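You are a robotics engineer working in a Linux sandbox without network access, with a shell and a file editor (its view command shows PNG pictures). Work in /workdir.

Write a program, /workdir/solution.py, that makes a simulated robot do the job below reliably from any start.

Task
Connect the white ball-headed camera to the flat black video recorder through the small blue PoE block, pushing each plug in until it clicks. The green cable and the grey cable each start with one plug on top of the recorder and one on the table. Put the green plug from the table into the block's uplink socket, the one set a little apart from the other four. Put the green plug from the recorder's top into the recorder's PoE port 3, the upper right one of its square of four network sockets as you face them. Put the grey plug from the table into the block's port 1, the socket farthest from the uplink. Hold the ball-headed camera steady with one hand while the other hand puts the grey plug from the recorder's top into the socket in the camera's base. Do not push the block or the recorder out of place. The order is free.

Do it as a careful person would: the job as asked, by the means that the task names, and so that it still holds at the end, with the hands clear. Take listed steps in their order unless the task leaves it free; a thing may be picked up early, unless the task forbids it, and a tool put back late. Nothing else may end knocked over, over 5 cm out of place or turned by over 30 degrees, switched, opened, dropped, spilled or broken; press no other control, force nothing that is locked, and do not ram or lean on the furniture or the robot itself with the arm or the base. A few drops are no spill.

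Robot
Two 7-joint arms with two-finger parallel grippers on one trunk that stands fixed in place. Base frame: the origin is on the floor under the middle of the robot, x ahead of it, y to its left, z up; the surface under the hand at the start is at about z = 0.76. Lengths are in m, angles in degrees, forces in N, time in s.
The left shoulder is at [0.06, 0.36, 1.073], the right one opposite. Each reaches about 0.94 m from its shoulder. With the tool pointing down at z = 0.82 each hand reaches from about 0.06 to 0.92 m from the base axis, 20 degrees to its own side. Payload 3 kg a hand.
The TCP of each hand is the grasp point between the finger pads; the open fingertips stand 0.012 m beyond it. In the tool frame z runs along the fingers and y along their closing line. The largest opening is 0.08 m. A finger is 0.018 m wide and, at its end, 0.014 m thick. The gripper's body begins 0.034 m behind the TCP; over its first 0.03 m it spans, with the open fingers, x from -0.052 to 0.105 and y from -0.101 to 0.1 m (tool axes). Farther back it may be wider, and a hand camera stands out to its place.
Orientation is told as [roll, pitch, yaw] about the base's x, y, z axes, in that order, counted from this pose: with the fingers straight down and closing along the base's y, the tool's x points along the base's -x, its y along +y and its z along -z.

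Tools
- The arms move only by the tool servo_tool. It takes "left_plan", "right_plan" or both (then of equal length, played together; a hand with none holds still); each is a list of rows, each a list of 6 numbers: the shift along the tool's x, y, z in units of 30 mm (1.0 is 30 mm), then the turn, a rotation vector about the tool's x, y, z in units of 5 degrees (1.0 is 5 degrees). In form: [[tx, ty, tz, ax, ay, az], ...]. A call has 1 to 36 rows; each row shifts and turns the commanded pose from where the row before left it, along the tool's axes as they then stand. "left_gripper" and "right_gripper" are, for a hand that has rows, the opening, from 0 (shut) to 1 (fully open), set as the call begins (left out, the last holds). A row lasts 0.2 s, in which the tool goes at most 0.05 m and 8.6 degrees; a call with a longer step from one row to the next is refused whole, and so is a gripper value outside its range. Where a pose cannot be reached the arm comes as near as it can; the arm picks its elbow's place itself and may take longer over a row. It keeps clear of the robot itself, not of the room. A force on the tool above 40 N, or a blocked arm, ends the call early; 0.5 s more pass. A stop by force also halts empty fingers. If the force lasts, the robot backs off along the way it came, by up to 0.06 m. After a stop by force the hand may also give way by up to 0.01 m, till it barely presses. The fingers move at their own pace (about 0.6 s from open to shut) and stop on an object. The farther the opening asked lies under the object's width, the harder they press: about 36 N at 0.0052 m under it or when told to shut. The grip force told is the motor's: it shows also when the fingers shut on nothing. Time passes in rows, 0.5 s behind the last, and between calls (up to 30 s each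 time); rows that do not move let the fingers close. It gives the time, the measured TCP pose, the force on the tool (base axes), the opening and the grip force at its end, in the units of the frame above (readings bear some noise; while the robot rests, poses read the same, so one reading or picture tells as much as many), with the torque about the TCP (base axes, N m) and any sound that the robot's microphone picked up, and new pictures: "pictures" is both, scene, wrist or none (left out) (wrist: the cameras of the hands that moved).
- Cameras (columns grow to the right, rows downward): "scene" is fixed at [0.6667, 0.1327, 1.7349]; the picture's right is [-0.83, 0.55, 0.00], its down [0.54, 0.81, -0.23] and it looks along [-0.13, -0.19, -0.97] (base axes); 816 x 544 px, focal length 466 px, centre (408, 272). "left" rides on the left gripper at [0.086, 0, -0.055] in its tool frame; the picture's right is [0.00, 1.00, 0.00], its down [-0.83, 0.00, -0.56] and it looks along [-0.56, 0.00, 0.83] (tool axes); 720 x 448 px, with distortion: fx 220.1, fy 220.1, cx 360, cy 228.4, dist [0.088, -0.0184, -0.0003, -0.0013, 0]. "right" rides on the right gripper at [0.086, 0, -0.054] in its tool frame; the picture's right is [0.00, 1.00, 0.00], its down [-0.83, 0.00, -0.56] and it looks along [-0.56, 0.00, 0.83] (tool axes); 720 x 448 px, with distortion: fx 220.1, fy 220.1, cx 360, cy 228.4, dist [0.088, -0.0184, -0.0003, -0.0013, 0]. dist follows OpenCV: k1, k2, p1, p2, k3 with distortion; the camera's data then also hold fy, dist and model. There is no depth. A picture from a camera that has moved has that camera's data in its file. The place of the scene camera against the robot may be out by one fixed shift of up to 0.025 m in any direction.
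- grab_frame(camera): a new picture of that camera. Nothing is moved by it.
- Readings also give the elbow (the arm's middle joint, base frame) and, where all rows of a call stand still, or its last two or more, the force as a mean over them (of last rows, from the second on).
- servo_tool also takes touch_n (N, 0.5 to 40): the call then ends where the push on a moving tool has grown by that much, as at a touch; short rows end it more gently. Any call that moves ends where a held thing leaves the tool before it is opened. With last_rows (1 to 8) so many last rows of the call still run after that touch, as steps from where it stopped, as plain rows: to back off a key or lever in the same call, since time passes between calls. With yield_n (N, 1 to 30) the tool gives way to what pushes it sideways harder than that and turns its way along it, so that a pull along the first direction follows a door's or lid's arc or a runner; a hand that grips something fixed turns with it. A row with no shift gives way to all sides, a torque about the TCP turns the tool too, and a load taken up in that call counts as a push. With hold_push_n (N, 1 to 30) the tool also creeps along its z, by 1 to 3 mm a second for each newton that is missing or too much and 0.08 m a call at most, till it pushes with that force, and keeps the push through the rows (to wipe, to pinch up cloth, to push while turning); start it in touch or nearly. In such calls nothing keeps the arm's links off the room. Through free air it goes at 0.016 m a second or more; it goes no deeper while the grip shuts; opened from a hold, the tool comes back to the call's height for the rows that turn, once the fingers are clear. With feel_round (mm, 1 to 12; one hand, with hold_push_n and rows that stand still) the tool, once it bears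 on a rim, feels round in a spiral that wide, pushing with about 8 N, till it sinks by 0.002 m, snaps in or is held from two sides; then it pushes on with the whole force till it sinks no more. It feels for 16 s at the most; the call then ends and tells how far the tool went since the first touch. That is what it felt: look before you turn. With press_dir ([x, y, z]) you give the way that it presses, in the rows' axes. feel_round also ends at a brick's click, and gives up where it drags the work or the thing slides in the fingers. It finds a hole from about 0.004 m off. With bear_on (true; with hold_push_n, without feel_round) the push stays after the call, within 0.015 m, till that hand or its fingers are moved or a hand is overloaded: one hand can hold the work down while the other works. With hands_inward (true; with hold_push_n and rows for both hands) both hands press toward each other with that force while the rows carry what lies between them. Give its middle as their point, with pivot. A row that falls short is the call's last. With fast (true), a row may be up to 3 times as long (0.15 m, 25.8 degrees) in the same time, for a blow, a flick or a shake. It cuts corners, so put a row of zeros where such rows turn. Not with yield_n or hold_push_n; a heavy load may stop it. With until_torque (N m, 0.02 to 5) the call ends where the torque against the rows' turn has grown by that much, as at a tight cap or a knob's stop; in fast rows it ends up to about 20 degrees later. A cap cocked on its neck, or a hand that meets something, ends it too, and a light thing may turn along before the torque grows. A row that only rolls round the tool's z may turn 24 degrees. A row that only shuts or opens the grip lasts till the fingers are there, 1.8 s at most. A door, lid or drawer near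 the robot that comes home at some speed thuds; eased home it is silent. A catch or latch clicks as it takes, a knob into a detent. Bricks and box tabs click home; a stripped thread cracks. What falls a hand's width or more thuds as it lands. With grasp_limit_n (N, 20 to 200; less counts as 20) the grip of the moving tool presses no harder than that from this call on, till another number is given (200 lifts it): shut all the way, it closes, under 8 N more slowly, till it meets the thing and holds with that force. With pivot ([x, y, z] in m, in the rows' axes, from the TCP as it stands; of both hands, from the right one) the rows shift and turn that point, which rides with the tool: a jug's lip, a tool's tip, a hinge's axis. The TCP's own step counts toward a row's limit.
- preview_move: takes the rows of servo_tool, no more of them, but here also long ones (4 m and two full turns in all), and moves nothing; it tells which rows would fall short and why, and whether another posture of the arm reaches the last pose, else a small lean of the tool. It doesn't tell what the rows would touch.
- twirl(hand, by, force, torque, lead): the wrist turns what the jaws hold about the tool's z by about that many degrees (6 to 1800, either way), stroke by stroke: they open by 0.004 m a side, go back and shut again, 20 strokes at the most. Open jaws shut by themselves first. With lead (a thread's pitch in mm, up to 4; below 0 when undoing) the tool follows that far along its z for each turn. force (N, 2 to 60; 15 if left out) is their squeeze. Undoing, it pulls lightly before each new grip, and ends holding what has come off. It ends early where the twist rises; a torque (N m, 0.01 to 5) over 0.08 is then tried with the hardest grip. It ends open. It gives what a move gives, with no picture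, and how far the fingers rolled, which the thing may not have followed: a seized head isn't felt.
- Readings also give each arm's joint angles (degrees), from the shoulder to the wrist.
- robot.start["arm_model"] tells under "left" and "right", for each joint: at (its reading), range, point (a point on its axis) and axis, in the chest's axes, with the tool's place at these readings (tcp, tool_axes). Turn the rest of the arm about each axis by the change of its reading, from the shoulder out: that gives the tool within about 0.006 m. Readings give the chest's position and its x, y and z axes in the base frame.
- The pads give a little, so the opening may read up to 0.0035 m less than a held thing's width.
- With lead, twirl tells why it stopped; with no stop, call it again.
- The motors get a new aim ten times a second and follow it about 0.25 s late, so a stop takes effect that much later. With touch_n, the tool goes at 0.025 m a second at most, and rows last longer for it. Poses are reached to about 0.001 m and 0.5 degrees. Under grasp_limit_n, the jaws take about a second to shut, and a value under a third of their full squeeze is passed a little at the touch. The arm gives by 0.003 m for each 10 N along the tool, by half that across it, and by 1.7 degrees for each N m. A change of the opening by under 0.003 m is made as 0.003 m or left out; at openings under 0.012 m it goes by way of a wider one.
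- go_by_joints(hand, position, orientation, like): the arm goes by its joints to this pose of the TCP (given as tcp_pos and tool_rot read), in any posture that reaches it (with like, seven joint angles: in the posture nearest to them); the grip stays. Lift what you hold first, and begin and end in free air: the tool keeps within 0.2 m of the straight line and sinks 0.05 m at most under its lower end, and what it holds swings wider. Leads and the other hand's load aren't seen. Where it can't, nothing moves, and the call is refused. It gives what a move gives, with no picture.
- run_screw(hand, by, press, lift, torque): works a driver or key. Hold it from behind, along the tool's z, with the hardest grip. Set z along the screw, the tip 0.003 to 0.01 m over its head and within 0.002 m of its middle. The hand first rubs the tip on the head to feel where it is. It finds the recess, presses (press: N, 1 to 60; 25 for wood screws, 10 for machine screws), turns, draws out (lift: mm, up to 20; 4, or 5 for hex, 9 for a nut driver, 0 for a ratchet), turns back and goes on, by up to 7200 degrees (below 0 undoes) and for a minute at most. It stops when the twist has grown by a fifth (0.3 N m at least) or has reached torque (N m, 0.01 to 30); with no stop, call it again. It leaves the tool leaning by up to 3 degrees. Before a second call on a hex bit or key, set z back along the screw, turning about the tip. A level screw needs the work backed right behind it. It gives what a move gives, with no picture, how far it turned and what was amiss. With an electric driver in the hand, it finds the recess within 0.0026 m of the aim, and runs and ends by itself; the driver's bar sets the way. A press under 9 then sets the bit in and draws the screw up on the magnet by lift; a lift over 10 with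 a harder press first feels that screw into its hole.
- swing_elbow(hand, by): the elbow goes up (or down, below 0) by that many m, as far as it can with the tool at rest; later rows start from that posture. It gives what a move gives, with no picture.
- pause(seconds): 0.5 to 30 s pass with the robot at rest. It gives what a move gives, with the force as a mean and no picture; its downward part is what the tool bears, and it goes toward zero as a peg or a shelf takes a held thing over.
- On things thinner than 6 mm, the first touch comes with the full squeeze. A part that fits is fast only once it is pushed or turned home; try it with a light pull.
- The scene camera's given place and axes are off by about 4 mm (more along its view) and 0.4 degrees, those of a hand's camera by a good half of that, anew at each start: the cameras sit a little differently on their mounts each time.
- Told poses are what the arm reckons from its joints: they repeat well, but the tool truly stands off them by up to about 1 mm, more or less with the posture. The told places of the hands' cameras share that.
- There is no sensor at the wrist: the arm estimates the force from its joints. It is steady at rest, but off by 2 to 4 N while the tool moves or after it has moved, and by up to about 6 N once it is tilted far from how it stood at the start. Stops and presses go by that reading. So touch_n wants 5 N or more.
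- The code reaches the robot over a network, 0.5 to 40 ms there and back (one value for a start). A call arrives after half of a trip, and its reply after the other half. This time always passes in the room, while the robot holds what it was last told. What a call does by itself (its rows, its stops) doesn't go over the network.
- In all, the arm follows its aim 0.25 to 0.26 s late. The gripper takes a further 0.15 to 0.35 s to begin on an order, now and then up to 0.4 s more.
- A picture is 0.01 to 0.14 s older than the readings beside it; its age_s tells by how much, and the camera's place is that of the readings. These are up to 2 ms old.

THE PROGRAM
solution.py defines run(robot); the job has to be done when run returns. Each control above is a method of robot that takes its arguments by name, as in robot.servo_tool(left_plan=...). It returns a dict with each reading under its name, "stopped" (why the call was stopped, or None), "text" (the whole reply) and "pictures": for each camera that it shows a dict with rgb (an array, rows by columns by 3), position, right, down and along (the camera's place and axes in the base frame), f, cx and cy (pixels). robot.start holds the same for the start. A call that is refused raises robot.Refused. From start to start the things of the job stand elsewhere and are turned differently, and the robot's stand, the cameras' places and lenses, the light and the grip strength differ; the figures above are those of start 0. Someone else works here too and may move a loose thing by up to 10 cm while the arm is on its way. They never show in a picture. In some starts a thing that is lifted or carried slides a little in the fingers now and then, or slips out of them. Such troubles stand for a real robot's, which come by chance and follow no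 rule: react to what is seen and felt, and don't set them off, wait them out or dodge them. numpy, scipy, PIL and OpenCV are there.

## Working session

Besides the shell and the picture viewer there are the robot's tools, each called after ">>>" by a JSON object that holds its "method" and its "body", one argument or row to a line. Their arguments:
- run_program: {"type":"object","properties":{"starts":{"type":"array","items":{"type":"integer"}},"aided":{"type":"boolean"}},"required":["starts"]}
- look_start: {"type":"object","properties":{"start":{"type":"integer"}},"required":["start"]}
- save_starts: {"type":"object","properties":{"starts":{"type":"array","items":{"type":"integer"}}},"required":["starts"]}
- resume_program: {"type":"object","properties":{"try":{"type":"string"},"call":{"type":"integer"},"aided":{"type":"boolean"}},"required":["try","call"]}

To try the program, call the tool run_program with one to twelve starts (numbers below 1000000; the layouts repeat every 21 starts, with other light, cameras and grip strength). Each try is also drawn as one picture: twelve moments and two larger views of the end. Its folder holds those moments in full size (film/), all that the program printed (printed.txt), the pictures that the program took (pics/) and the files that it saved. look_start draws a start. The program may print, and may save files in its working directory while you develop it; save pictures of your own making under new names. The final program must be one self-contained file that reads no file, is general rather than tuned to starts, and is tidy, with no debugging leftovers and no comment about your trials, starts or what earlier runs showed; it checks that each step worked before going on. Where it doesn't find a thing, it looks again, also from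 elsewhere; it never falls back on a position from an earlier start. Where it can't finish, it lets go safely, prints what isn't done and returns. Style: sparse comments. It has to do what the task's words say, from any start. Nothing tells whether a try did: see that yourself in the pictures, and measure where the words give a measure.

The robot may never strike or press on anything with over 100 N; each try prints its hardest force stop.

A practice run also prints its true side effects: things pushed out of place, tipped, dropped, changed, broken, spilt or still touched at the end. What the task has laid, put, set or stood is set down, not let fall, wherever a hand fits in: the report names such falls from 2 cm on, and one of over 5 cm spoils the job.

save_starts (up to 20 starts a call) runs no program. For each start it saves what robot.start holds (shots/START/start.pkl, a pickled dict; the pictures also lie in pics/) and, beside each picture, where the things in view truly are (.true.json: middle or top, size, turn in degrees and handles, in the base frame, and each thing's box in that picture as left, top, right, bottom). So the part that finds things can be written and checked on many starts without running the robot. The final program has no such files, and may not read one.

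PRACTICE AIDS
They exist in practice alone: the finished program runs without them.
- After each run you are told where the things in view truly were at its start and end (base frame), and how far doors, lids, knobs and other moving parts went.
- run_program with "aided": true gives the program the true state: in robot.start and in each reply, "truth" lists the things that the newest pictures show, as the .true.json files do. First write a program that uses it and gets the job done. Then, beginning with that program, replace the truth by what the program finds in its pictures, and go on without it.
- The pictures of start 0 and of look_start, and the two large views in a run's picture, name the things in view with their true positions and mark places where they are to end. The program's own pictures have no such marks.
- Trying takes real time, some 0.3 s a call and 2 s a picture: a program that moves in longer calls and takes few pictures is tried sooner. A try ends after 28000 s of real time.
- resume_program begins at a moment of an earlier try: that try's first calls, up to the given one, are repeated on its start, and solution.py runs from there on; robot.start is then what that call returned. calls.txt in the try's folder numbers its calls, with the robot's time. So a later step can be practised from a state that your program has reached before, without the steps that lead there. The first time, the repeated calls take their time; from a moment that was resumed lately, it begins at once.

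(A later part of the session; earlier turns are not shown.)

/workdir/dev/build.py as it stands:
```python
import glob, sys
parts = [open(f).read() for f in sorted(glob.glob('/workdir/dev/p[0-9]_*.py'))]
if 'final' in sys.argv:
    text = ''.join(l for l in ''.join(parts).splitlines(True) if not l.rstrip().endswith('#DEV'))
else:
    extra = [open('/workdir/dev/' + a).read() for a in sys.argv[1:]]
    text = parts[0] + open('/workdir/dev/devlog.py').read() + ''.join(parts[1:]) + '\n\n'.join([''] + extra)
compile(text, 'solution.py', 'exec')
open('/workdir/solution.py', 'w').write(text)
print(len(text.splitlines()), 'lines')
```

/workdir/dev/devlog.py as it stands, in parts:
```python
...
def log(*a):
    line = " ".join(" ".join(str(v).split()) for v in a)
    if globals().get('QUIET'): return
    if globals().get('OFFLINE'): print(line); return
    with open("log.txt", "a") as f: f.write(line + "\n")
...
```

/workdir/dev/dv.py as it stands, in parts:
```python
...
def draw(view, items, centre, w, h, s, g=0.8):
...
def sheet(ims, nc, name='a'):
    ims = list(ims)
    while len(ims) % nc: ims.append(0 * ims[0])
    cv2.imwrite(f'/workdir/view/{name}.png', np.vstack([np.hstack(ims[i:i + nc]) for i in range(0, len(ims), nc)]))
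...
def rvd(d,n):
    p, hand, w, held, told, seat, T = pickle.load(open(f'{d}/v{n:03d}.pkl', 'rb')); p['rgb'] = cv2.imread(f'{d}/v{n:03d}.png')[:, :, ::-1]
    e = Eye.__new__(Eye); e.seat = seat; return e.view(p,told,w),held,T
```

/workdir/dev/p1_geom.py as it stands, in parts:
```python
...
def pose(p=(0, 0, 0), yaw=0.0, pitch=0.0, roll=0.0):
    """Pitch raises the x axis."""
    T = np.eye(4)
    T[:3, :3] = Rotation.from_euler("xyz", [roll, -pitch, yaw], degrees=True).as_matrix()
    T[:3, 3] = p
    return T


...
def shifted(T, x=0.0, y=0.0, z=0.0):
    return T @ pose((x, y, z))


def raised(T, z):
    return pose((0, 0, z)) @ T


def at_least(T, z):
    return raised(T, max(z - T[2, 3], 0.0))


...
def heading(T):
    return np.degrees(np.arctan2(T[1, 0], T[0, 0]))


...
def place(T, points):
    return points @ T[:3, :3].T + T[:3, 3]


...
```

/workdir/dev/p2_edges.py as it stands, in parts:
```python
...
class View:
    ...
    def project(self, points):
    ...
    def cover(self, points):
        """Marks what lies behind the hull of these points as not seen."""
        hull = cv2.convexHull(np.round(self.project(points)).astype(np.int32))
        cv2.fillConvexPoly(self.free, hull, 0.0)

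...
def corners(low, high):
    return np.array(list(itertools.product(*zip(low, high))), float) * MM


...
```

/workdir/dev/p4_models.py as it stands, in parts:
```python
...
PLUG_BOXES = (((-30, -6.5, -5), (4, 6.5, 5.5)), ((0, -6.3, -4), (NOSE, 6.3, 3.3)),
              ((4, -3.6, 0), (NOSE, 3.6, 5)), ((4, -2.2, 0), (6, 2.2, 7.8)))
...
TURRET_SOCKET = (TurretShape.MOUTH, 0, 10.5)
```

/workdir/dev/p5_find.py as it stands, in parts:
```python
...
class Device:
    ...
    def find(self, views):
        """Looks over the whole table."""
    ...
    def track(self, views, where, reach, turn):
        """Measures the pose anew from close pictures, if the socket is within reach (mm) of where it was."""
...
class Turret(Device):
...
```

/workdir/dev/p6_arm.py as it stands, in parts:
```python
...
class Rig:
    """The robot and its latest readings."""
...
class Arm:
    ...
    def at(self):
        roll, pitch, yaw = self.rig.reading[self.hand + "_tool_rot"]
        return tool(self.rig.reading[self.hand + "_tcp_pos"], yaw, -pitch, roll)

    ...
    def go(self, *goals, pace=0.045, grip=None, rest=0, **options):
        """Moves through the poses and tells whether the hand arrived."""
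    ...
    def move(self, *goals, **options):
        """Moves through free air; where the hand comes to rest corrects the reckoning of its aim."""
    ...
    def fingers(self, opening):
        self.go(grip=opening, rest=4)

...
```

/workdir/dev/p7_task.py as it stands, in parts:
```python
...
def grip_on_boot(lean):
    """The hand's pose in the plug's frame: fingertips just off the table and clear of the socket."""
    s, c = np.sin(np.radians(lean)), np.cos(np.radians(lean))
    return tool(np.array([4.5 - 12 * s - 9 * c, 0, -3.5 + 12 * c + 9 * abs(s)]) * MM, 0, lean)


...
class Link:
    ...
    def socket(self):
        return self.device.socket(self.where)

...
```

View /workdir/view/a.png

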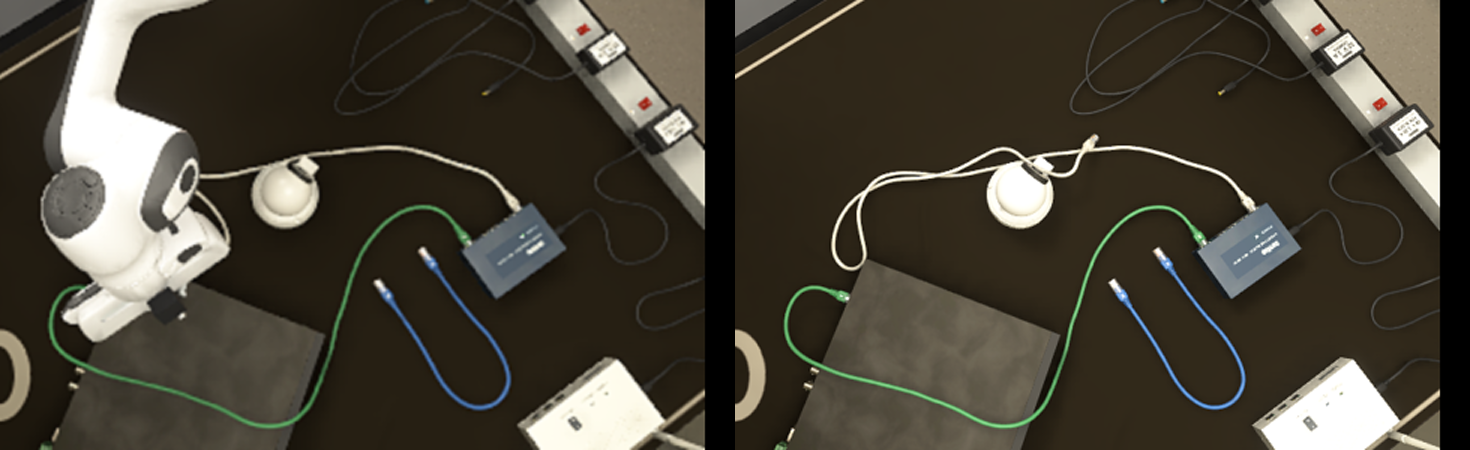

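```bash
cd /workdir; cat dev/devlog.py; cat dev/t_d.py; ls dev
```

```text
import json as _json
np.set_printoptions(suppress=True, precision=2, linewidth=250)
_LOG = []
def show(T):
    return None if T is None else np.r_[T[:3, 3] / MM, angles(T)]
def log(*a):
    line = " ".join(" ".join(str(v).split()) for v in a)
    if globals().get('QUIET'): return
    if globals().get('OFFLINE'): print(line); return
    with open("log.txt", "a") as f: f.write(line + "\n")
_N = [0]
def dump(arm, picture):
    import pickle
    _N[0] += 1
    p = picture["pictures"][arm.hand]
    T = {t["name"]: t for t in picture.get("truth", [])}
    cv2.imwrite(f"v{_N[0]:03d}.png", p["rgb"][:, :, ::-1])
    pickle.dump(({k: v for k, v in p.items() if k != "rgb"}, arm.hand, arm.width(), arm.held, arm.at(), arm.eye.seat, T), open(f"v{_N[0]:03d}.pkl", "wb"))
    c = arm.at()[:3, 3]
    near = [(n.replace("network ", "").replace("turret ", ""), [round(1000 * x) for x in t["centre"]], round(t["yaw"] + 90), t["tilt"]) for n, t in T.items()
            if "yaw" in t and n.endswith(("plug", "port")) and np.linalg.norm(np.array(t["centre"]) - c) < 0.085]
    log("PIC", _N[0], arm.hand, near or "")


exec(open('/workdir/dev/dv.py').read())
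QUIET=True
class A: GRIP_POINT=Arm.GRIP_POINT; hide_plug=lambda s,v:None
ims=[]
for a in sys.argv[1:]:
    run,n=a.split(':'); n=int(n)
    v,held,T=rvd('/workdir/runs/'+run,n)
    P=v.hand@held
    dist,nm,t=min([(np.linalg.norm(np.array(t['centre'])-P[:3,3]),nm,t) for nm,t in T.items() if nm.endswith('network plug')],key=lambda x:x[0])
    s=A(); s.held=held; ok=Arm.look_at_plug(s,v); Q=v.hand@s.held
    print(a,t['centre'],t['tilt']-90,'before',show(P),'est',show(Q))
    c=v.project(place(P,np.array([[0.008,0,0]])))[0]
    ims.append(np.hstack([draw(v,[],c,44,60,6),draw(v,[(PLUG_FRONT,Q,(0,0,255))],c,44,60,6)]))
sheet(ims,3)
bak
base.py
build.py
devlog.py
dv.py
e1.py
e2.py
e3.py
e4.py
e5.py
ed.py
p1_geom.py
p2_edges.py
p3_hand.py
p4_models.py
p5_find.py
p6_arm.py
p7_task.py
rs.py
summ.py
t_a.py
t_b.py
t_block.py
t_c.py
t_col.py
t_col2.py
t_d.py
t_e.py
t_e2.py
t_eye.py
t_eye2.py
t_find.py
t_find2.py
t_fing.py
t_first.py
t_h2.py
t_h3.py
t_hand.py
t_held.py
t_miss.py
t_plug.py
t_probe.py
t_q.py
t_slide.py
t_surv.py
t_top.py
t_tur.py
t_w.py
tile.py
tile2.py
vis0.py
x1.py
x2.py
x3.py
x4.py
x5.py
x6.py
x7.py
```

```bash
cd /workdir; sed -n '/^def rvd/,/^def [a-z]*(/p' dev/dv.py | head -20; cat > dev/t_q.py <<'E'
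exec(open('/workdir/dev/dv.py').read())
OFFLINE=True
R=[rvd('/workdir/runs/029_start113',n) for n in (34,35)]
vs=[r[0] for r in R]
for v,held,T in R:
    for low,high in PLUG_BOXES: v.cover(place(v.hand@held,corners(low,high)))
tu=Turret(); tu.pose=pose((.62836,-.02048,.76089),-72.64)
ok=tu.track(vs,TURRET_SOCKET,14,8); print(ok,tu.socket(TURRET_SOCKET)[:3,3]*1e3,heading(tu.pose))
ims=[]
for v in vs:
    c=v.project(tu.socket(TURRET_SOCKET)[:3,3])
    ims+= [draw(v,[],c,200,150,3.8),draw(v,[(tu.face,tu.pose,(0,0,255))],c,200,150,3.8)]
sheet(ims,2)
E
python3 dev/t_q.py
```

```text
def rvd(d,n):
    p, hand, w, held, told, seat, T = pickle.load(open(f'{d}/v{n:03d}.pkl', 'rb')); p['rgb'] = cv2.imread(f'{d}/v{n:03d}.png')[:, :, ::-1]
    e = Eye.__new__(Eye); e.seat = seat; return e.view(p,told,w),held,T
track camera [608.16 43.13 771.61 -73.03 -0.14 -0.02] 0.48 2
False [609.62  39.46 771.39] -72.64
```

View /workdir/view/a.png

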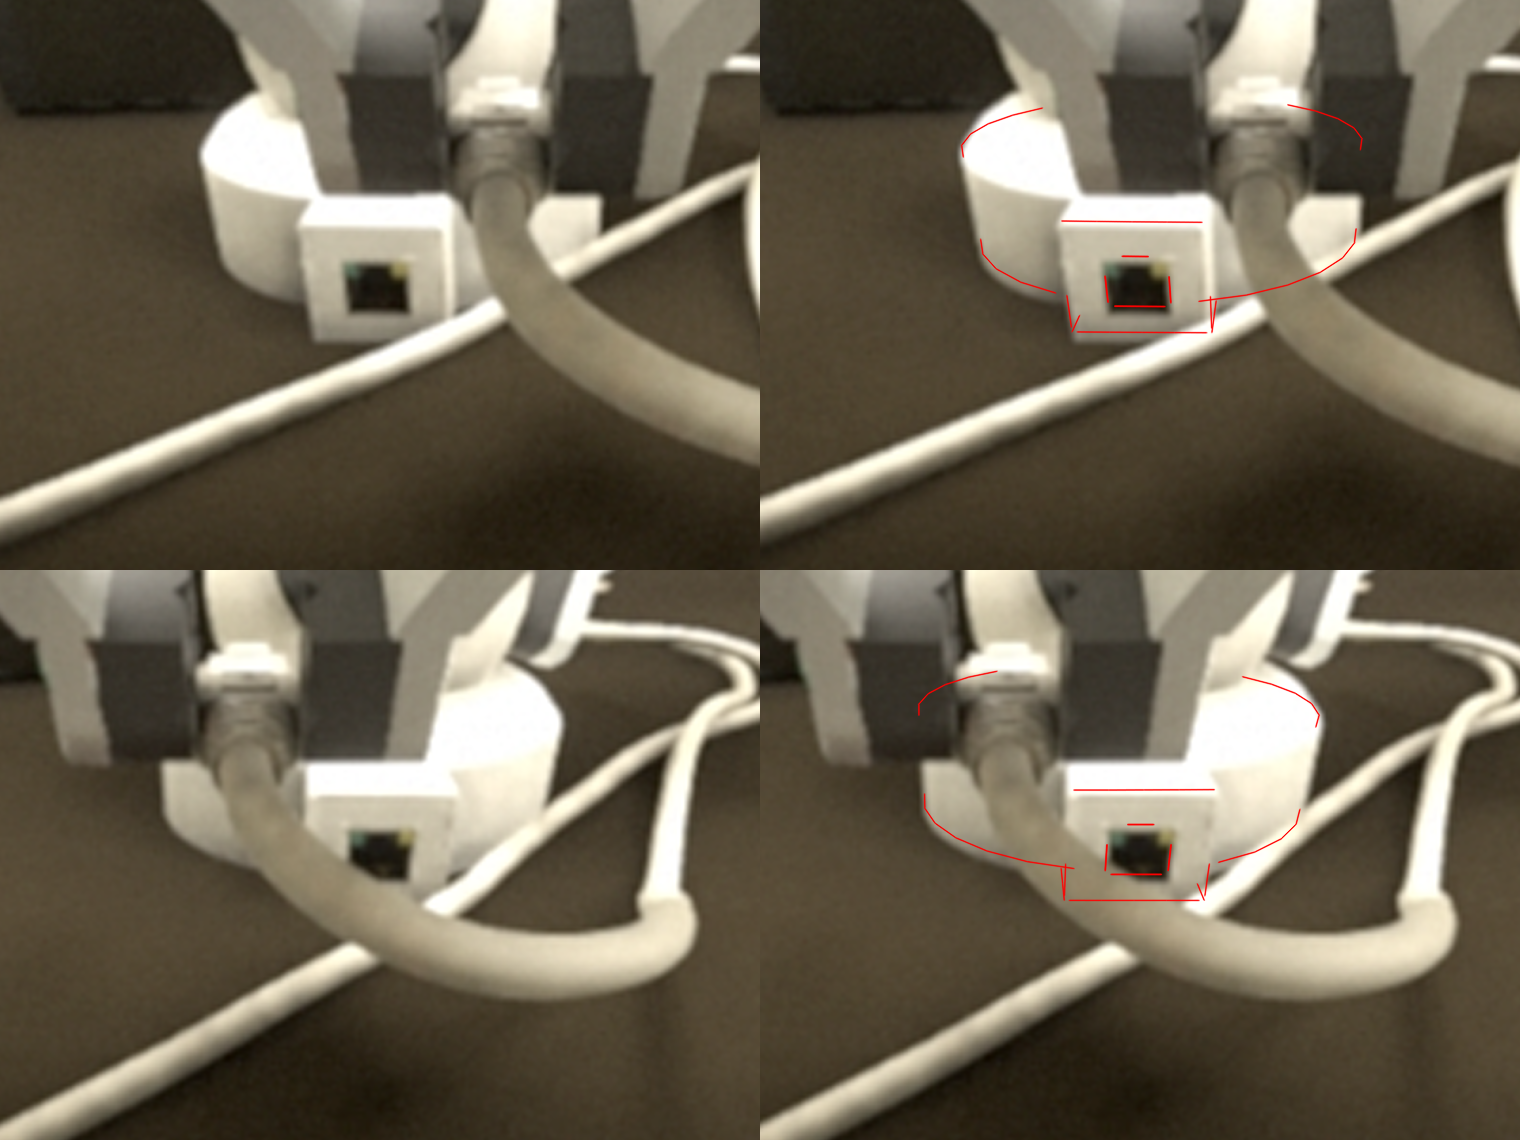

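```bash
cd /workdir; sed -n 108,130p runs/029_start113/calls.txt | cut -c1-150; cat dev/x7.py | head -30; for d in "PoE block" recorder; do grep -h "track $d" runs/02[4-9]*/log.txt | awk '{print $(NF-1), $NF}' | sort -n | head -12 | tr '\n' ';'; echo; done
```

```text
108 205.2 s grab_frame
109 207.5 s servo_tool
110 207.5 s grab_frame
111 209.3 s servo_tool
112 210.8 s servo_tool
113 213.3 s servo_tool
114 218.9 s servo_tool
115 225.4 s servo_tool
116 227.9 s servo_tool
117 229.4 s servo_tool
118 230.9 s servo_tool
119 237.2 s servo_tool
120 241.1 s servo_tool
121 244.4 s servo_tool
122 244.4 s grab_frame
123 244.5 s grab_frame
124 251.5 s servo_tool
125 253.6 s servo_tool
126 253.6 s grab_frame
127 253.6 s grab_frame
128 261.7 s servo_tool
129 264.8 s servo_tool
130 264.8 s grab_frame

def run(robot):
    print(sorted(robot.start.keys()))
    robot.start.update(robot.pause(seconds=0.5))
    rig = Rig(robot); arm = Arm.__new__(Arm); arm.rig, arm.hand, arm.side = rig, "left", 1
    arm.eye = Eye.__new__(Eye); arm.eye.seat = np.array([[-0.0037891787321991536, -0.8269446636708864, -0.5622705446231187, 0.08739802984374329], [0.9999823949445353, -0.005701014900567035, 0.0016456701046924326, 0.0013524850518958076], [-0.004566390864284533, -0.5622544100808337, 0.8269517074286301, -0.05471459548929758], [0.0, 0.0, 0.0, 1.0]])
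    arm.aim = arm.at(); arm.held = None; held = np.array([[-0.9869267056002003, -0.0037988042272193577, -0.16112494176749972, -0.004154407689233364], [-0.003888175287406369, 0.999992412368465, 0.00023937090980689498, 7.468055156834019e-05], [0.16112280988758632, 0.0008627235601974221, -0.9869339875807237, 0.012524078483623025], [0.0, 0.0, 0.0, 1.0]])
    g = robot.grab_frame(camera="left"); print(sorted(g.keys()), g["text"][:300])
    arm.look()
    arm.fingers(0.23); arm.look()
    arm.fingers(0); arm.look()
    for k in range(3):
        arm.go(pose((0.002, 0, 0)) @ arm.aim, pace=0.003, rest=2); arm.look()
    arm.go(pose((-0.01, 0, 0)) @ arm.aim, pace=0.003, rest=2); arm.look()
    print(open("log.txt").read())
0.21 2;0.71 3;0.74 2;0.75 2;0.75 2;0.75 3;0.75 3;0.77 2;0.77 2;0.77 2;0.77 3;0.78 2;
0.71 2;0.77 2;0.77 3;0.77 3;0.83 2;0.84 3;0.84 3;0.85 2;0.85 3;0.86 2;0.87 3;0.88 2;
```

```bash
cd /workdir; cat > dev/x8.py <<'E'
def run(robot):
    rig = Rig(robot); rig.reading = robot.pause(seconds=0.5)
    arm = Arm.__new__(Arm); arm.rig, arm.hand, arm.side = rig, "left", 1
    arm.aim = arm.at(); arm.held = None
    def snap(n):
        for c in ("left", "scene", "right"):
            cv2.imwrite(f"s{n}_{c}.png", robot.grab_frame(camera=c)["pictures"][c]["rgb"][:, :, ::-1])
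    snap(0)
    arm.fingers(0.3); arm.go(raised(arm.aim, 0.05), pace=0.02); snap(1)
    arm.go(at_least(arm.aim, 0.95)); snap(2)
    arm.go(pose((-0.03, 0.1, 0.0)) @ arm.aim); snap(3)
E
python3 dev/build.py x8.py
```

```text
1244 lines
```

>>> {"method": "resume_program", "body": {
  "try": "029_start113",
  "call": 116,
  "aided": true
}}

```text
start 113: the program ran to its end; ended at 235 s after 17 calls; force stops 0; side effects: grey cable is still touched; picture: runs/031_start113/film.png
truly, at the start (base frame, m): second green network plug middle [0.72, 0.13, 0.765], turned -90.0 degrees; poe block uplink port middle [0.843, 0.159, 0.774], turned -90.0 degrees; first green network plug middle [0.692, -0.356, 0.813], turned -55.0 degrees; second grey network plug middle [0.69, 0.24, 0.765], turned -90.0 degrees; first poe block port middle [0.843, 0.249, 0.774], turned -90.0 degrees; turret camera middle [0.625, -0.01, 0.776], turned -163.0 degrees; first grey network plug middle [0.67, -0.23, 0.812], turned -90.0 degrees; turret camera network port middle [0.612, 0.033, 0.771], turned -163.0 degrees; recorder poe adapter lead middle [0.541, 0.317, 0.765]; camera adapter lead middle [0.582, 0.327, 0.771]; recorder poe power plug middle [0.5, 0.36, 0.765], turned 180.0 degrees; recorder poe adapter middle [0.58, 0.474, 0.809], turned -90.0 degrees; camera power plug middle [0.67, 0.34, 0.765], turned 180.0 degrees; second grey network plug latch middle [0.704, 0.24, 0.77], turned to -0.0 degrees (shut 0.0, open 8.0); first left outlet switch middle [0.536, 0.49, 0.801], turned to 12.0 degrees (shut -12.0, open 12.0); grey network cable middle [0.556, -0.192, 0.769]
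truly, at the end (base frame, m): second green network plug middle [0.827, 0.159, 0.773], turned -91.0 degrees; poe block uplink port middle [0.844, 0.159, 0.774], turned -91.0 degrees; first green network plug middle [0.61, -0.304, 0.79], turned -55.0 degrees; third poe port middle [0.625, -0.294, 0.791], turned -55.0 degrees; second grey network plug middle [0.827, 0.249, 0.773], turned -91.0 degrees; first poe block port middle [0.845, 0.249, 0.774], turned -91.0 degrees; turret camera middle [0.625, -0.01, 0.776], turned -163.0 degrees; first grey network plug middle [0.654, -0.14, 0.967], turned -134.0 degrees; first grey network plug latch middle [0.664, -0.146, 0.975], turned to -0.0 degrees (shut 0.0, open 8.0); turret camera head middle [0.627, -0.017, 0.817], turned to -0.0 degrees (shut 0.0, open 60.0); grey network cable middle [0.592, -0.07, 0.788]; green network cable middle [0.756, -0.165, 0.79]; first green network plug latch middle [0.621, -0.297, 0.795], turned to -0.0 degrees (shut 0.0, open 8.0); second blue network plug latch middle [0.811, 0.02, 0.77], turned to -0.0 degrees (shut 0.0, open 8.0); second blue network plug middle [0.825, 0.02, 0.765], turned 90.0 degrees; video recorder middle [0.804, -0.326, 0.783], turned -55.0 degrees
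truly, parts that move: second grey network plug latch turns from 0 (shut) to 8 (open) degrees: -0 at the start, -0 to -0 on the way, -0 at the end; first left outlet switch turns from -12 (shut) to 12 (open) degrees: 12 at the start, 12 to 12 on the way, 12 at the end; second green network plug latch turns from 0 (shut) to 8 (open) degrees: -0 at the start, -0 to -0 on the way, -0 at the end; turret camera head turns from 0 (shut) to 60 (open) degrees: -0 at the start, -0 to -0 on the way, -0 at the end; first blue network plug latch turns from 0 (shut) to 8 (open) degrees: -0 at the start, -0 to -0 on the way, -0 at the end; first grey network plug latch turns from 0 (shut) to 8 (open) degrees: -0 at the start, -0 to -0 on the way, -0 at the end; first green network plug latch turns from 0 (shut) to 8 (open) degrees: -0 at the start, -0 to -0 on the way, -0 at the end; second blue network plug latch turns from 0 (shut) to 8 (open) degrees: -0 at the start, -0 to -0 on the way, -0 at the end
```

```bash
cd /workdir; python3 - <<'E'
import cv2,numpy as np
d='/workdir/runs/031_start113/'
ims=[cv2.imread(d+f's{n}_left.png')[::-1,::-1] for n in range(4)]
ims=[(255*(x/255.)**0.8).astype(np.uint8) for x in ims]
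cv2.imwrite('/workdir/view/a.png',np.vstack([np.hstack(ims[:2]),np.hstack(ims[2:])]))
E
```

```text
(no output)
```

View /workdir/view/a.png

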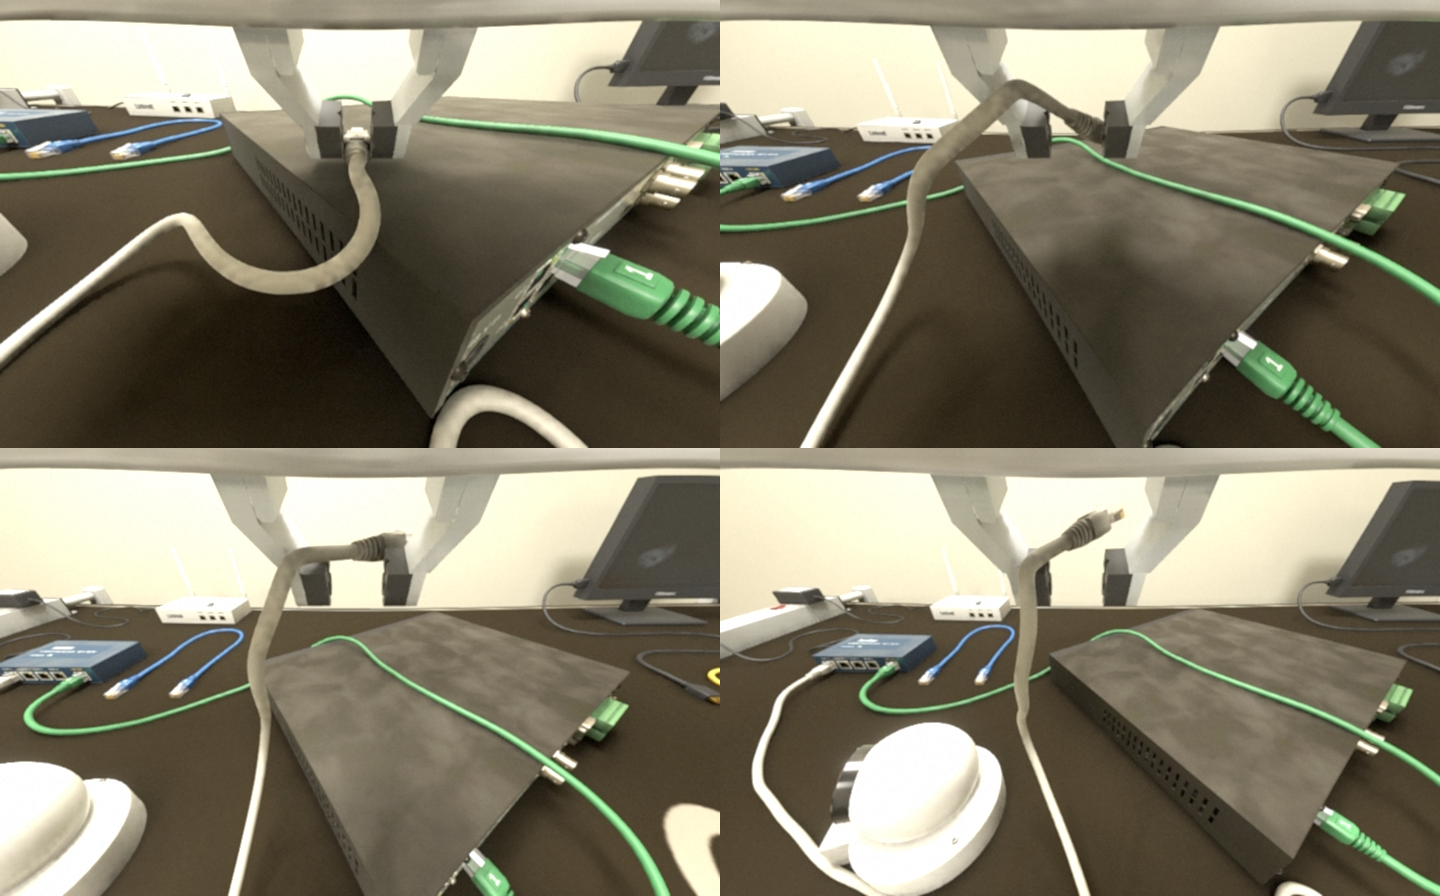

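```bash
cd /workdir; python3 - <<'E'
s=open('/workdir/dev/x8.py').read()
s=s.replace('("left", "scene", "right")','("left",)')
s=s[:s.index('    snap(0)')]+'''    arm.fingers(0.3); snap(0)
    arm.fingers(1); snap(1)
    arm.go(raised(arm.aim, 0.05), pace=0.02); snap(2)
    arm.go(at_least(arm.aim, 0.95)); snap(3)
'''
open('/workdir/dev/x8.py','w').write(s)
E
python3 dev/build.py x8.py; cat > dev/t_s.py <<'E'
import cv2,numpy as np,sys,glob
d=sorted(glob.glob('/workdir/runs/*'))[-1]+'/'
ims=[cv2.imread(f)[::-1,::-1] for f in sorted(glob.glob(d+'s*_*.png'))]
ims=[(255*(x/255.)**0.8).astype(np.uint8) for x in ims]
if len(ims)%2: ims.append(0*ims[0])
cv2.imwrite('/workdir/view/a.png',np.vstack([np.hstack(ims[i:i+2]) for i in range(0,len(ims),2)]))
E
```

```text
1244 lines
```

>>> {"method": "resume_program", "body": {
  "try": "029_start113",
  "call": 116,
  "aided": true
}}

```text
start 113: the program ran to its end; ended at 235 s after 9 calls; force stops 0; side effects: none; picture: runs/032_start113/film.png
truly, at the start (base frame, m): second green network plug middle [0.72, 0.13, 0.765], turned -90.0 degrees; poe block uplink port middle [0.843, 0.159, 0.774], turned -90.0 degrees; first green network plug middle [0.692, -0.356, 0.813], turned -55.0 degrees; second grey network plug middle [0.69, 0.24, 0.765], turned -90.0 degrees; first poe block port middle [0.843, 0.249, 0.774], turned -90.0 degrees; turret camera middle [0.625, -0.01, 0.776], turned -163.0 degrees; first grey network plug middle [0.67, -0.23, 0.812], turned -90.0 degrees; turret camera network port middle [0.612, 0.033, 0.771], turned -163.0 degrees; recorder poe adapter lead middle [0.541, 0.317, 0.765]; camera adapter lead middle [0.582, 0.327, 0.771]; recorder poe power plug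 middle [0.5, 0.36, 0.765], turned 180.0 degrees; recorder poe adapter middle [0.58, 0.474, 0.809], turned -90.0 degrees; camera power plug middle [0.67, 0.34, 0.765], turned 180.0 degrees; second grey network plug latch middle [0.704, 0.24, 0.77], turned to -0.0 degrees (shut 0.0, open 8.0); first left outlet switch middle [0.536, 0.49, 0.801], turned to 12.0 degrees (shut -12.0, open 12.0); grey network cable middle [0.556, -0.192, 0.769]
truly, at the end (base frame, m): second green network plug middle [0.827, 0.159, 0.773], turned -91.0 degrees; poe block uplink port middle [0.844, 0.159, 0.774], turned -91.0 degrees; first green network plug middle [0.61, -0.304, 0.79], turned -55.0 degrees; third poe port middle [0.625, -0.294, 0.791], turned -55.0 degrees; second grey network plug middle [0.827, 0.249, 0.773], turned -91.0 degrees; first poe block port middle [0.845, 0.249, 0.774], turned -91.0 degrees; turret camera middle [0.625, -0.01, 0.776], turned -163.0 degrees; first grey network plug middle [0.688, -0.238, 0.821], turned -144.0 degrees; first grey network plug latch middle [0.696, -0.249, 0.819], turned to -0.0 degrees (shut 0.0, open 8.0); first green network plug latch middle [0.621, -0.297, 0.795], turned to -0.0 degrees (shut 0.0, open 8.0); green network cable middle [0.756, -0.165, 0.79]; video recorder middle [0.804, -0.326, 0.783], turned -55.0 degrees; grey network cable middle [0.598, -0.076, 0.772]; turret camera head middle [0.627, -0.017, 0.817], turned to -0.0 degrees (shut 0.0, open 60.0); alarm input terminal block middle [0.743, -0.493, 0.791], turned -55.0 degrees; alarm output terminal block middle [0.743, -0.493, 0.777], turned -55.0 degrees
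truly, parts that move: second grey network plug latch turns from 0 (shut) to 8 (open) degrees: -0 at the start, -0 to -0 on the way, -0 at the end; first left outlet switch turns from -12 (shut) to 12 (open) degrees: 12 at the start, 12 to 12 on the way, 12 at the end; first grey network plug latch turns from 0 (shut) to 8 (open) degrees: -0 at the start, -0 to -0 on the way, -0 at the end; first green network plug latch turns from 0 (shut) to 8 (open) degrees: -0 at the start, -0 to -0 on the way, -0 at the end; turret camera head turns from 0 (shut) to 60 (open) degrees: -0 at the start, -0 to -0 on the way, -0 at the end; second blue network plug latch turns from 0 (shut) to 8 (open) degrees: -0 at the start, -0 to -0 on the way, -0 at the end
```

```bash
cd /workdir; python3 dev/t_s.py
```

```text
(no output)
```

View /workdir/view/a.png

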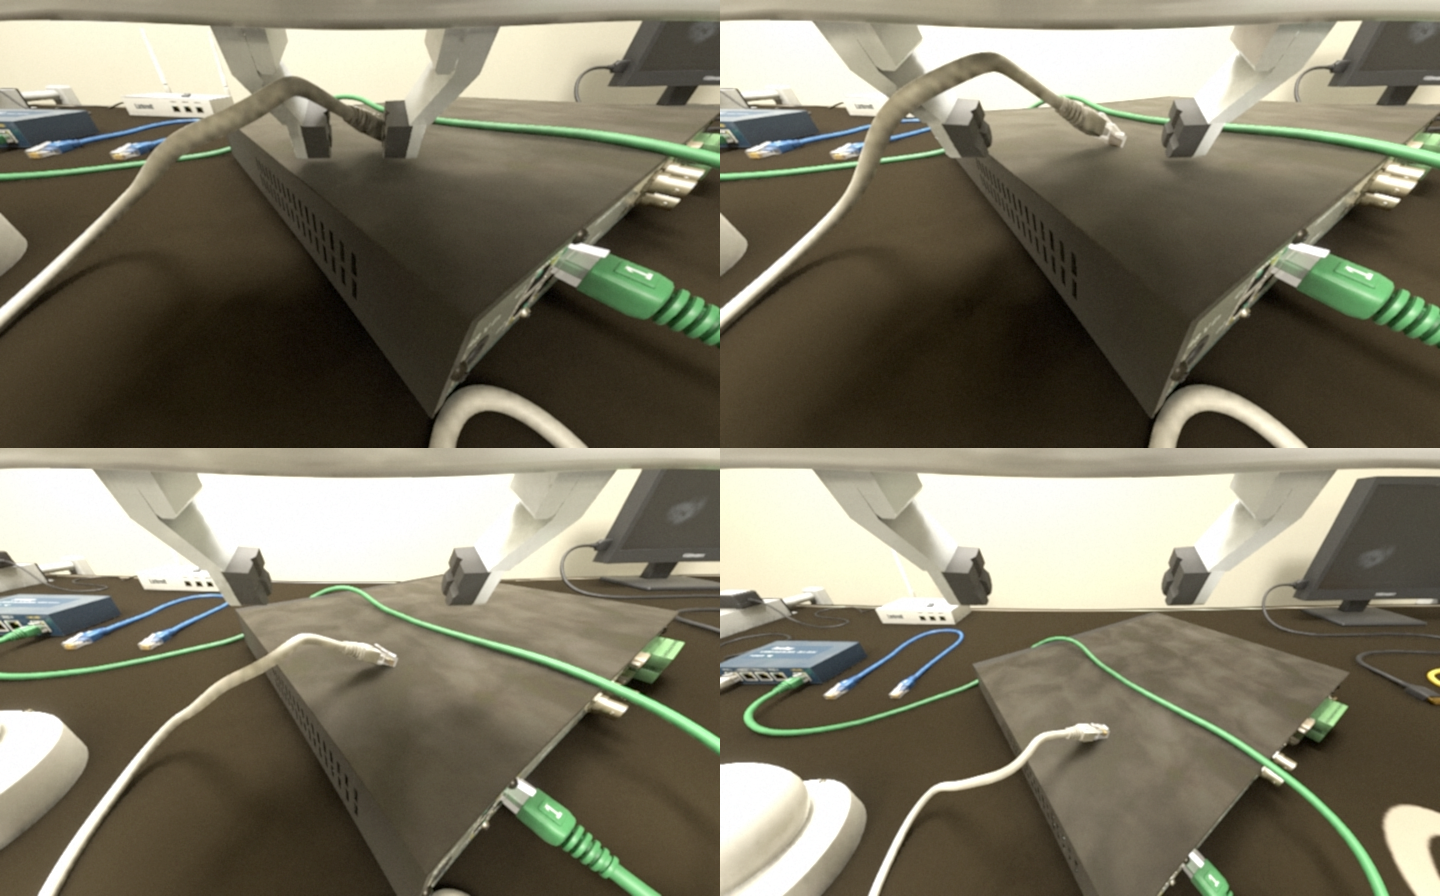

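```bash
cd /workdir; cat > dev/t_lb.py <<'E'
import glob,re,sys
for f in sorted(glob.glob('/workdir/runs/0[12]*/log.txt')):
    if int(f.split('/')[3][:3])<int(sys.argv[1]): continue
    L=open(f).read().splitlines(); cur=None; st={}; 
    for i,l in enumerate(L):
        if l.startswith('connect'):
            cur='U' if 'uplink' in l else 'P1' if 'port 1' in l else 'P3' if 'port 3' in l else 'T'
        if l.startswith('pick') :
            tr=L[i-1][L[i-1].find('[('):][:110]
            if cur in st and st[cur][1]:
                print(f.split('/')[3],'L%d'%(int(f.split('/')[3].split('start')[1])%21),cur,st[cur][1][8:40],'|',st[cur][0],'->',l[5:].replace('-0. ','').replace('0. ',''),re.findall(r'\], (-?\d+, \d+)\)',tr)[:1])
            st[cur]=[re.sub(r'\.\d*','',l[5:34]),None]
        if l.startswith('TROUBLE') and cur in st and 'not found' not in l and 'seemed' not in l: st[cur][1]=l
E
python3 dev/t_lb.py 18 | grep -v "slipped out\|hemmed" | cut -c1-190
```

```text
019_start1 L1 T the right hand was stopped on it | [721 -79 765 74 - -> [721.65 -79.14 764.76 74.37 ] 0.97 grey ['74, 85']
019_start1 L1 T the right hand was stopped on it | [721 -79 764 74 - -> [721.45 -79.07 765.34 74.68 ] 0.97 grey ['74, 85']
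019_start1 L1 T the right hand was stopped on it | [721 -79 765 74 - -> [721.16 -79.21 765.21 74.63 ] 0.97 grey ['74, 85']
019_start1 L1 T the right hand was stopped on it | [721 -79 765 74 - -> [721.56 -79.24 765.08 74.7 ] 0.97 grey ['74, 85']
019_start10 L10 T the camera is no longer where it | [597 24 765 29 -0 -> [589.23 19.96 765.4 11.88 ] 0.91 grey []
019_start10 L10 T the plug has slid in the fingers | [589 19 765 11 -0 -> [589.21 22.32 765.08 9.16 ] 0.96 grey []
019_start2 L2 T the plug is not to be made out i | [624 47 765 25 -0 -> [608.54 44.28 765.81 3.39 ] 0.96 grey ['4, 85']
019_start8 L8 T the fingers did not close on the | [649 102 765 -17  -> [649.16 102.62 765.36 -17.88 ] 0.86 grey ['-18, 88']
019_start8 L8 T the fingers did not close on the | [649 102 765 -17  -> [648.97 101.66 765.44 -20.26 ] 0.84 grey ['-18, 88']
019_start8 L8 T the fingers did not close on the | [648 101 765 -20  -> [648.62 101.43 765.5 -20.55 ] 0.84 grey ['-19, 89']
019_start8 L8 T the fingers did not close on the | [648 101 765 -20 - -> [648.43 101.14 765.36 -20.72 ] 0.84 grey ['-19, 89']
020_start1 L1 T the right hand was stopped on it | [721 -75 765 75 -0 -> [721.13 -75.28 765.29 76.06 ] 0.97 grey [0.89] []
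020_start1 L1 T the right hand was stopped on it | [721 -75 765 76 - -> [721.3 -75.09 765.05 75.96 ] 0.97 grey [0.89] []
020_start1 L1 T the right hand was stopped on it | [721 -75 765 75 -0 -> [721.23 -75.23 765.06 75.95 ] 0.97 grey [0.89] []
020_start1 L1 T the right hand was stopped on it | [721 -75 765 75 - -> [721.24 -75.23 765.31 75.92 ] 0.97 grey [0.89] ['75, 84']
020_start10 L10 T the right hand was stopped on it | [648 -47 765 13 - -> [649.3 -46.73 764.96 14.28 ] 0.95 grey [0.86] ['13, 88']
020_start10 L10 T the right hand was stopped on it | [649 -46 764 14 -0 -> [648.85 -47.33 765.7 14.09 ] 0.95 grey [0.86] ['13, 88']
020_start10 L10 T the right hand was stopped on it | [648 -47 765 14 -0 -> [648.9 -47.07 765.65 13.98 ] 0.95 grey [0.86] ['13, 88']
020_start10 L10 T the right hand was stopped on it | [648 -47 765 13 -0 -> [648.85 -46.97 765.73 13.99 ] 0.95 grey [0.86] ['13, 88']
020_start12 L12 P3 the plug sits badly in the finge | [ 718 -284 765 52 -> [ 784.96 -308.58 812.38 35.22 ] 0.83 green [0.84] ['35, 96']
020_start12 L12 T the right hand was stopped on it | [ 759 -105 766 30 -> [ 759.88 -105.23 766.28 30.41 ] 0.95 grey [0.9] ['30, 86']
020_start12 L12 T the right hand was stopped on it | [ 759 -105 766 30 -> [ 760.05 -105.34 765.77 30.45 ] 0.95 grey [0.89] ['30, 86']
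020_start12 L12 T the right hand was stopped on it | [ 760 -105 765 30 -> [ 759.81 -105.44 766.26 30.38 ] 0.95 grey [0.89] ['30, 86']
020_start12 L12 T the right hand was stopped on it | [ 759 -105 766 30 -> [ 759.94 -105.12 766.1 30.55 ] 0.95 grey [0.89] ['30, 86']
020_start15 L15 P3 the plug sits badly in the finge | [ 661 -175 765 50 -> [ 743.91 -209.82 812.9 30.28 ] 0.85 green [0.83] ['30, 96']
020_start15 L15 P3 the plug sits badly in the finge | [ 743 -209 812 30  -> [ 745.38 -205.33 812.85 33.66 ] 0.87 green [0.82] ['33, 94']
020_start15 L15 T the right hand was stopped on it | [691 38 765 21 -0 -> [ 663.4 -153.39 765.46 27.16 ] 0.69 green [0.63] ['35, 90']
020_start8 L8 P3 the plug sits badly in the finge | [ 630 -353 765 62 -> [ 690.58 -356.51 812.03 34.81 ] 0.91 green [0.87] ['34, 96']
020_start8 L8 T the plug sits badly in the finge | [621 130 766 -7 - -> [ 713.91 -250.37 811.96 -21.21 ] 0.77 grey [0.47] ['-28, 72']
020_start9 L9 T the plug sits badly in the finge | [690 -75 767 31 0 0 -> [ 723.77 -181.38 811.6 -7.72 ] 0.96 grey [0.87] ['-8, 90']
021_start1 L1 P3 the plug sits badly in the finge | [ 672 -344 812 38  -> [ 695.11 -354.3 812.47 33.17 ] 0.84 green ['33, 95']
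021_start1 L1 T the plug sits badly in the finge | [728 -79 765 73 - -> [ 694.37 -219.56 811.42 1.58 ] 0.91 grey ['1, 87']
021_start10 L10 T the plug lay too near other thin | [635 -38 764 17 -0 -> [ 707.1 -116.81 811.29 -13.58 ] 0.9 grey ['-14, 92']
021_start12 L12 P3 the plug sits badly in the finge | [ 717 -283 765 53  -> [ 793.39 -308.24 812.2 29.76 ] 0.84 green ['29, 96']
021_start12 L12 T the right hand was stopped on it | [ 767 -123 765 23 -> [ 767.37 -123.47 765.44 23.55 ] 0.91 grey ['23, 85']
021_start12 L12 T the right hand was stopped on it | [ 767 -123 765 23 -> [ 767.61 -123.7 765.28 23.66 ] 0.91 grey ['23, 85']
021_start12 L12 T the right hand was stopped on it | [ 767 -123 765 23  -> [ 767.42 -123.77 765.35 23.58 ] 0.91 grey ['23, 85']
021_start12 L12 T the right hand was stopped on it | [ 767 -123 765 23 -> [ 767.47 -123.57 765.36 23.56 ] 0.91 grey ['23, 85']
021_start9 L9 T the plug lay too near other thin | [690 -76 765 33 0 -> [ 722.84 -156.92 811.89 17.97 ] 0.91 grey ['18, 89']
022_start42 L0 T the plug lay too near other thin | [ 646 -141 765 17 - -> [ 687.63 -132.9 765.34 -3.65 ] 0.92 grey ['-4, 85']
022_start42 L0 T the plug lay too near other thin | [ 687 -132 765 -3  -> [ 726.41 -134.12 765.29 21.11 ] 0.88 grey ['25, 72']
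022_start42 L0 T there is no room for the hand at | [ 726 -134 765 21 -> [ 726.33 -134.3 765.1 21.69 ] 0.88 grey ['25, 72']
022_start42 L0 T there is no room for the hand at | [ 726 -134 765 21 - -> [ 726.57 -133.78 764.65 20.65 ] 0.88 grey ['25, 72']
023_start1 L1 T the fingers did not close on the | [ 668 -229 811 -0  -> [ 668.43 -225.23 811.27 -1.09 ] 0.91 grey ['-1, 92']
023_start12 L12 T there is no room for the hand at | [741 -71 765 33 -0  -> [741.05 -70.94 765.47 33.16 ] 0.87 grey []
023_start12 L12 T there is no room for the hand at | [741 -70 765 33 - -> [741.16 -71.24 765.48 33.12 ] 0.87 grey []
023_start12 L12 T there is no room for the hand at | [741 -71 765 33 - -> [741.03 -70.85 765.45 33.37 ] 0.87 grey []
023_start12 L12 T there is no room for the hand at | [741 -70 765 33 - -> [741.05 -71.23 765.39 33.43 ] 0.87 grey []
023_start12 L12 T there is no room for the hand at | [741 -71 765 33 - -> [741.01 -71.29 765.55 33.17 ] 0.86 grey []
023_start12 L12 T there is no room for the hand at | [741 -71 765 33 0 -> [740.85 -71.04 765.44 33.18 ] 0.87 grey []
023_start14 L14 T the right hand was stopped on it | [638 -69 765 33 - -> [551.49 -61.79 764.64 32.05 ] 0.85 grey []
023_start14 L14 T the plug sits badly in the finge | [551 -61 764 32 - -> [ 670.42 -175.92 810.79 -6.78 ] 0.91 grey ['-7, 91']
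023_start42 L0 T there is no room for the hand at | [597 -81 765 23 - -> [598.02 -81.94 765.2 23.4 ] 0.81 grey []
023_start42 L0 T there is no room for the hand at | [598 -81 765 23 -0 -> [598.02 -82.08 765.34 23.38 ] 0.8 grey []
024_start12 L12 U the plug sits badly in the finge | [819 179 765 0 0 -> [823.89 181.28 765.89 0.98 ] 0.86 green ['1, 96']
024_start12 L12 U the plug sits badly in the finge | [823 181 765 0 0 -> [822.63 185.52 765.88 6.7 ] 0.86 green ['7, 96']
024_start12 L12 U the plug did not go in | [822 185 765 6 0  -> [817.92 200.1 765.81 17.75 ] 0.86 green ['18, 96']
024_start12 L12 T the plug sits badly in the finge | [603 -14 765 48 - -> [ 760.06 -174.43 811.8 -18.3 ] 0.9 grey ['-18, 91']
024_start12 L12 U the plug sits badly in the finge | [817 200 765 17 0 -> [819.5 196.36 765.32 17.26 ] 0.85 green ['17, 96']
024_start16 L16 T the fingers did not close on the | [636 -66 765 24 0 -> [637.45 -66.02 765.27 25.02 ] 0.85 grey []
024_start16 L16 T the plug sits badly in the finge | [529 -19 765 37 0 -> [535.74 -19.09 765.24 34.44 ] 0.9 grey []
024_start16 L16 T the plug sits badly in the finge | [535 -19 765 34 0 -> [ 665.23 -177.64 811.19 -17.18 ] 0.9 grey ['-17, 91']
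024_start3 L3 T the plug sits badly in the finge | [580 -23 765 25 0 -> [583.02 -21.11 765.12 29.06 ] 0.81 grey []
024_start3 L3 T the plug sits badly in the finge | [583 -21 765 29 - -> [583.54 -19.24 765.01 29.35 ] 0.8 grey []
024_start3 L3 T the plug sits badly in the finge | [583 -19 765 29 - -> [583.43 -17.95 765.06 29.43 ] 0.81 grey []
024_start3 L3 T the plug sits badly in the finge | [583 -17 765 29 - -> [583.69 -16.2 765.02 30.02 ] 0.82 grey []
024_start3 L3 T the plug sits badly in the finge | [583 -16 765 30 0 -> [584.51 -16.25 765.06 29.17 ] 0.8 grey []
024_start42 L0 P1 the PoE block is no longer where | [689 240 764 0 -0  -> [687.31 241.13 765.57 -1.48 ] 0.85 grey ['-1, 89']
024_start42 L0 P1 the plug sits badly in the finge | [687 241 765 -1 - -> [681.7 241.56 764.04 -8.35 ] 0.9 grey ['-9, 87']
026_start11 L11 T the fingers did not close on the | [ 719 -179 810 0 - -> [ 718.83 -179.95 810.79 0.04 ] 0.91 grey ['0, 89']
026_start11 L11 T the fingers did not close on the | [ 718 -179 810 0  -> [ 718.92 -179.88 810.86 0.19 ] 0.91 grey ['0, 89']
026_start11 L11 T the fingers did not close on the | [ 718 -179 810 0  -> [ 718.96 -18810.84 0.18 ] 0.91 grey ['0, 89']
026_start16 L16 T the plug sits badly in the finge | [ 669 -179 810 -0 -> [ 672.69 -188.68 812.8 -33.05 ] 0.9 grey ['-30, 99']
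027_start76 L13 U the plug sits badly in the finge | [769 280 764 0 -0  -> [775.24 283.01 765.19 1.75 ] 0.88 green ['2, 96']
027_start76 L13 P3 the plug sits badly in the finge | [ 741 -206 811 35 -> [ 743.87 -204.9 811.5 35.54 ] 0.82 green ['35, 94']
027_start78 L15 T the plug sits badly in the finge | [720 -80 811 -0 -0 -> [720.29 -81.22 811.41 -33.55 ] 0.89 grey ['-34, 90']
027_start88 L4 U the plug sits badly in the finge | [820 180 765 0 -0 -> [820.19 181.25 765.07 -0.28 ] 0.88 green ['0, 91']
027_start88 L4 U the plug sits badly in the finge | [820 181 765 -0 0 -> [820.44 181.43 764.9 0.61 ] 0.88 green ['0, 91']
027_start88 L4 U the plug sits badly in the finge | [820 181 764 0 -0 -> [819.27 181.1 764.89 0.43 ] 0.88 green ['0, 91']
027_start88 L4 U the plug sits badly in the finge | [819 181 764 0 -0 -> [821.26 181.31 764.87 1.42 ] 0.88 green ['1, 91']
027_start88 L4 U the plug sits badly in the finge | [821 181 764 1 -0 -> [820.75 181.34 764.97 1.15 ] 0.87 green ['1, 91']
027_start88 L4 U the plug sits badly in the finge | [820 181 764 1 -0 -> [820.82 180.29 764.85 1.22 ] 0.87 green ['1, 90']
027_start88 L4 U the plug sits badly in the finge | [820 180 764 1 -0 -> [820.26 180.76 765.03 1.17 ] 0.86 green ['1, 90']
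028_start109 L4 U the plug is not to be made out i | [819 179 765 0 -0 -> [820.52 181.97 765.34 2.64 ] 0.89 green ['2, 91']
028_start75 L12 P1 the plug sits badly in the finge | [793 291 763 0 -0 -> [799.56 288.37 765.62 -7.33 ] 0.93 grey ['-7, 100']
029_start117 L12 U the plug sits badly in the finge | [819 180 765 0 -0 -> [824.86 188.57 765.64 12.45 ] 0.87 green ['13, 96']
029_start117 L12 P1 the plug sits badly in the finge | [790 290 764 0 -0 -> [790.85 290.12 764.72 -3.12 ] 0.93 grey ['-3, 89']
```

```bash
cd /workdir; cat > dev/x8.py <<'E'
def run(robot):
    rig = Rig(robot); rig.reading = robot.pause(seconds=0.5)
    arm = Arm.__new__(Arm); arm.rig, arm.hand, arm.side = rig, "left", 1
    arm.aim = arm.at(); arm.held = None
    def snap(n):
        cv2.imwrite(f"s{n}_left.png", robot.grab_frame(camera="left")["pictures"]["left"]["rgb"][:, :, ::-1])
    origin = pose((0.66838, -0.23006, 0.81158), -34)
    g = grip_on_boot(23)
    arm.move(at_least(arm.aim, 0.87), at_least(shifted(origin, -0.05, 0, 0.025) @ g, 0.87), shifted(origin, -0.05, 0, 0.025) @ g, pace=0.025, rest=1)
    arm.go(raised(origin, 0.012) @ g, raised(origin, 0.002) @ g, pace=0.006, touch_n=6); snap(0)
    arm.fingers(1); snap(1)
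    arm.go(raised(arm.aim, 0.05), pace=0.02); snap(2)
    arm.go(at_least(arm.aim, 0.95)); snap(3)
    print([(t["centre"], t["yaw"] + 90, t["tilt"]) for t in robot.grab_frame(camera="left")["truth"] if t["name"] == "first grey network plug"])
E
python3 dev/build.py x8.py
```

```text
1247 lines
```

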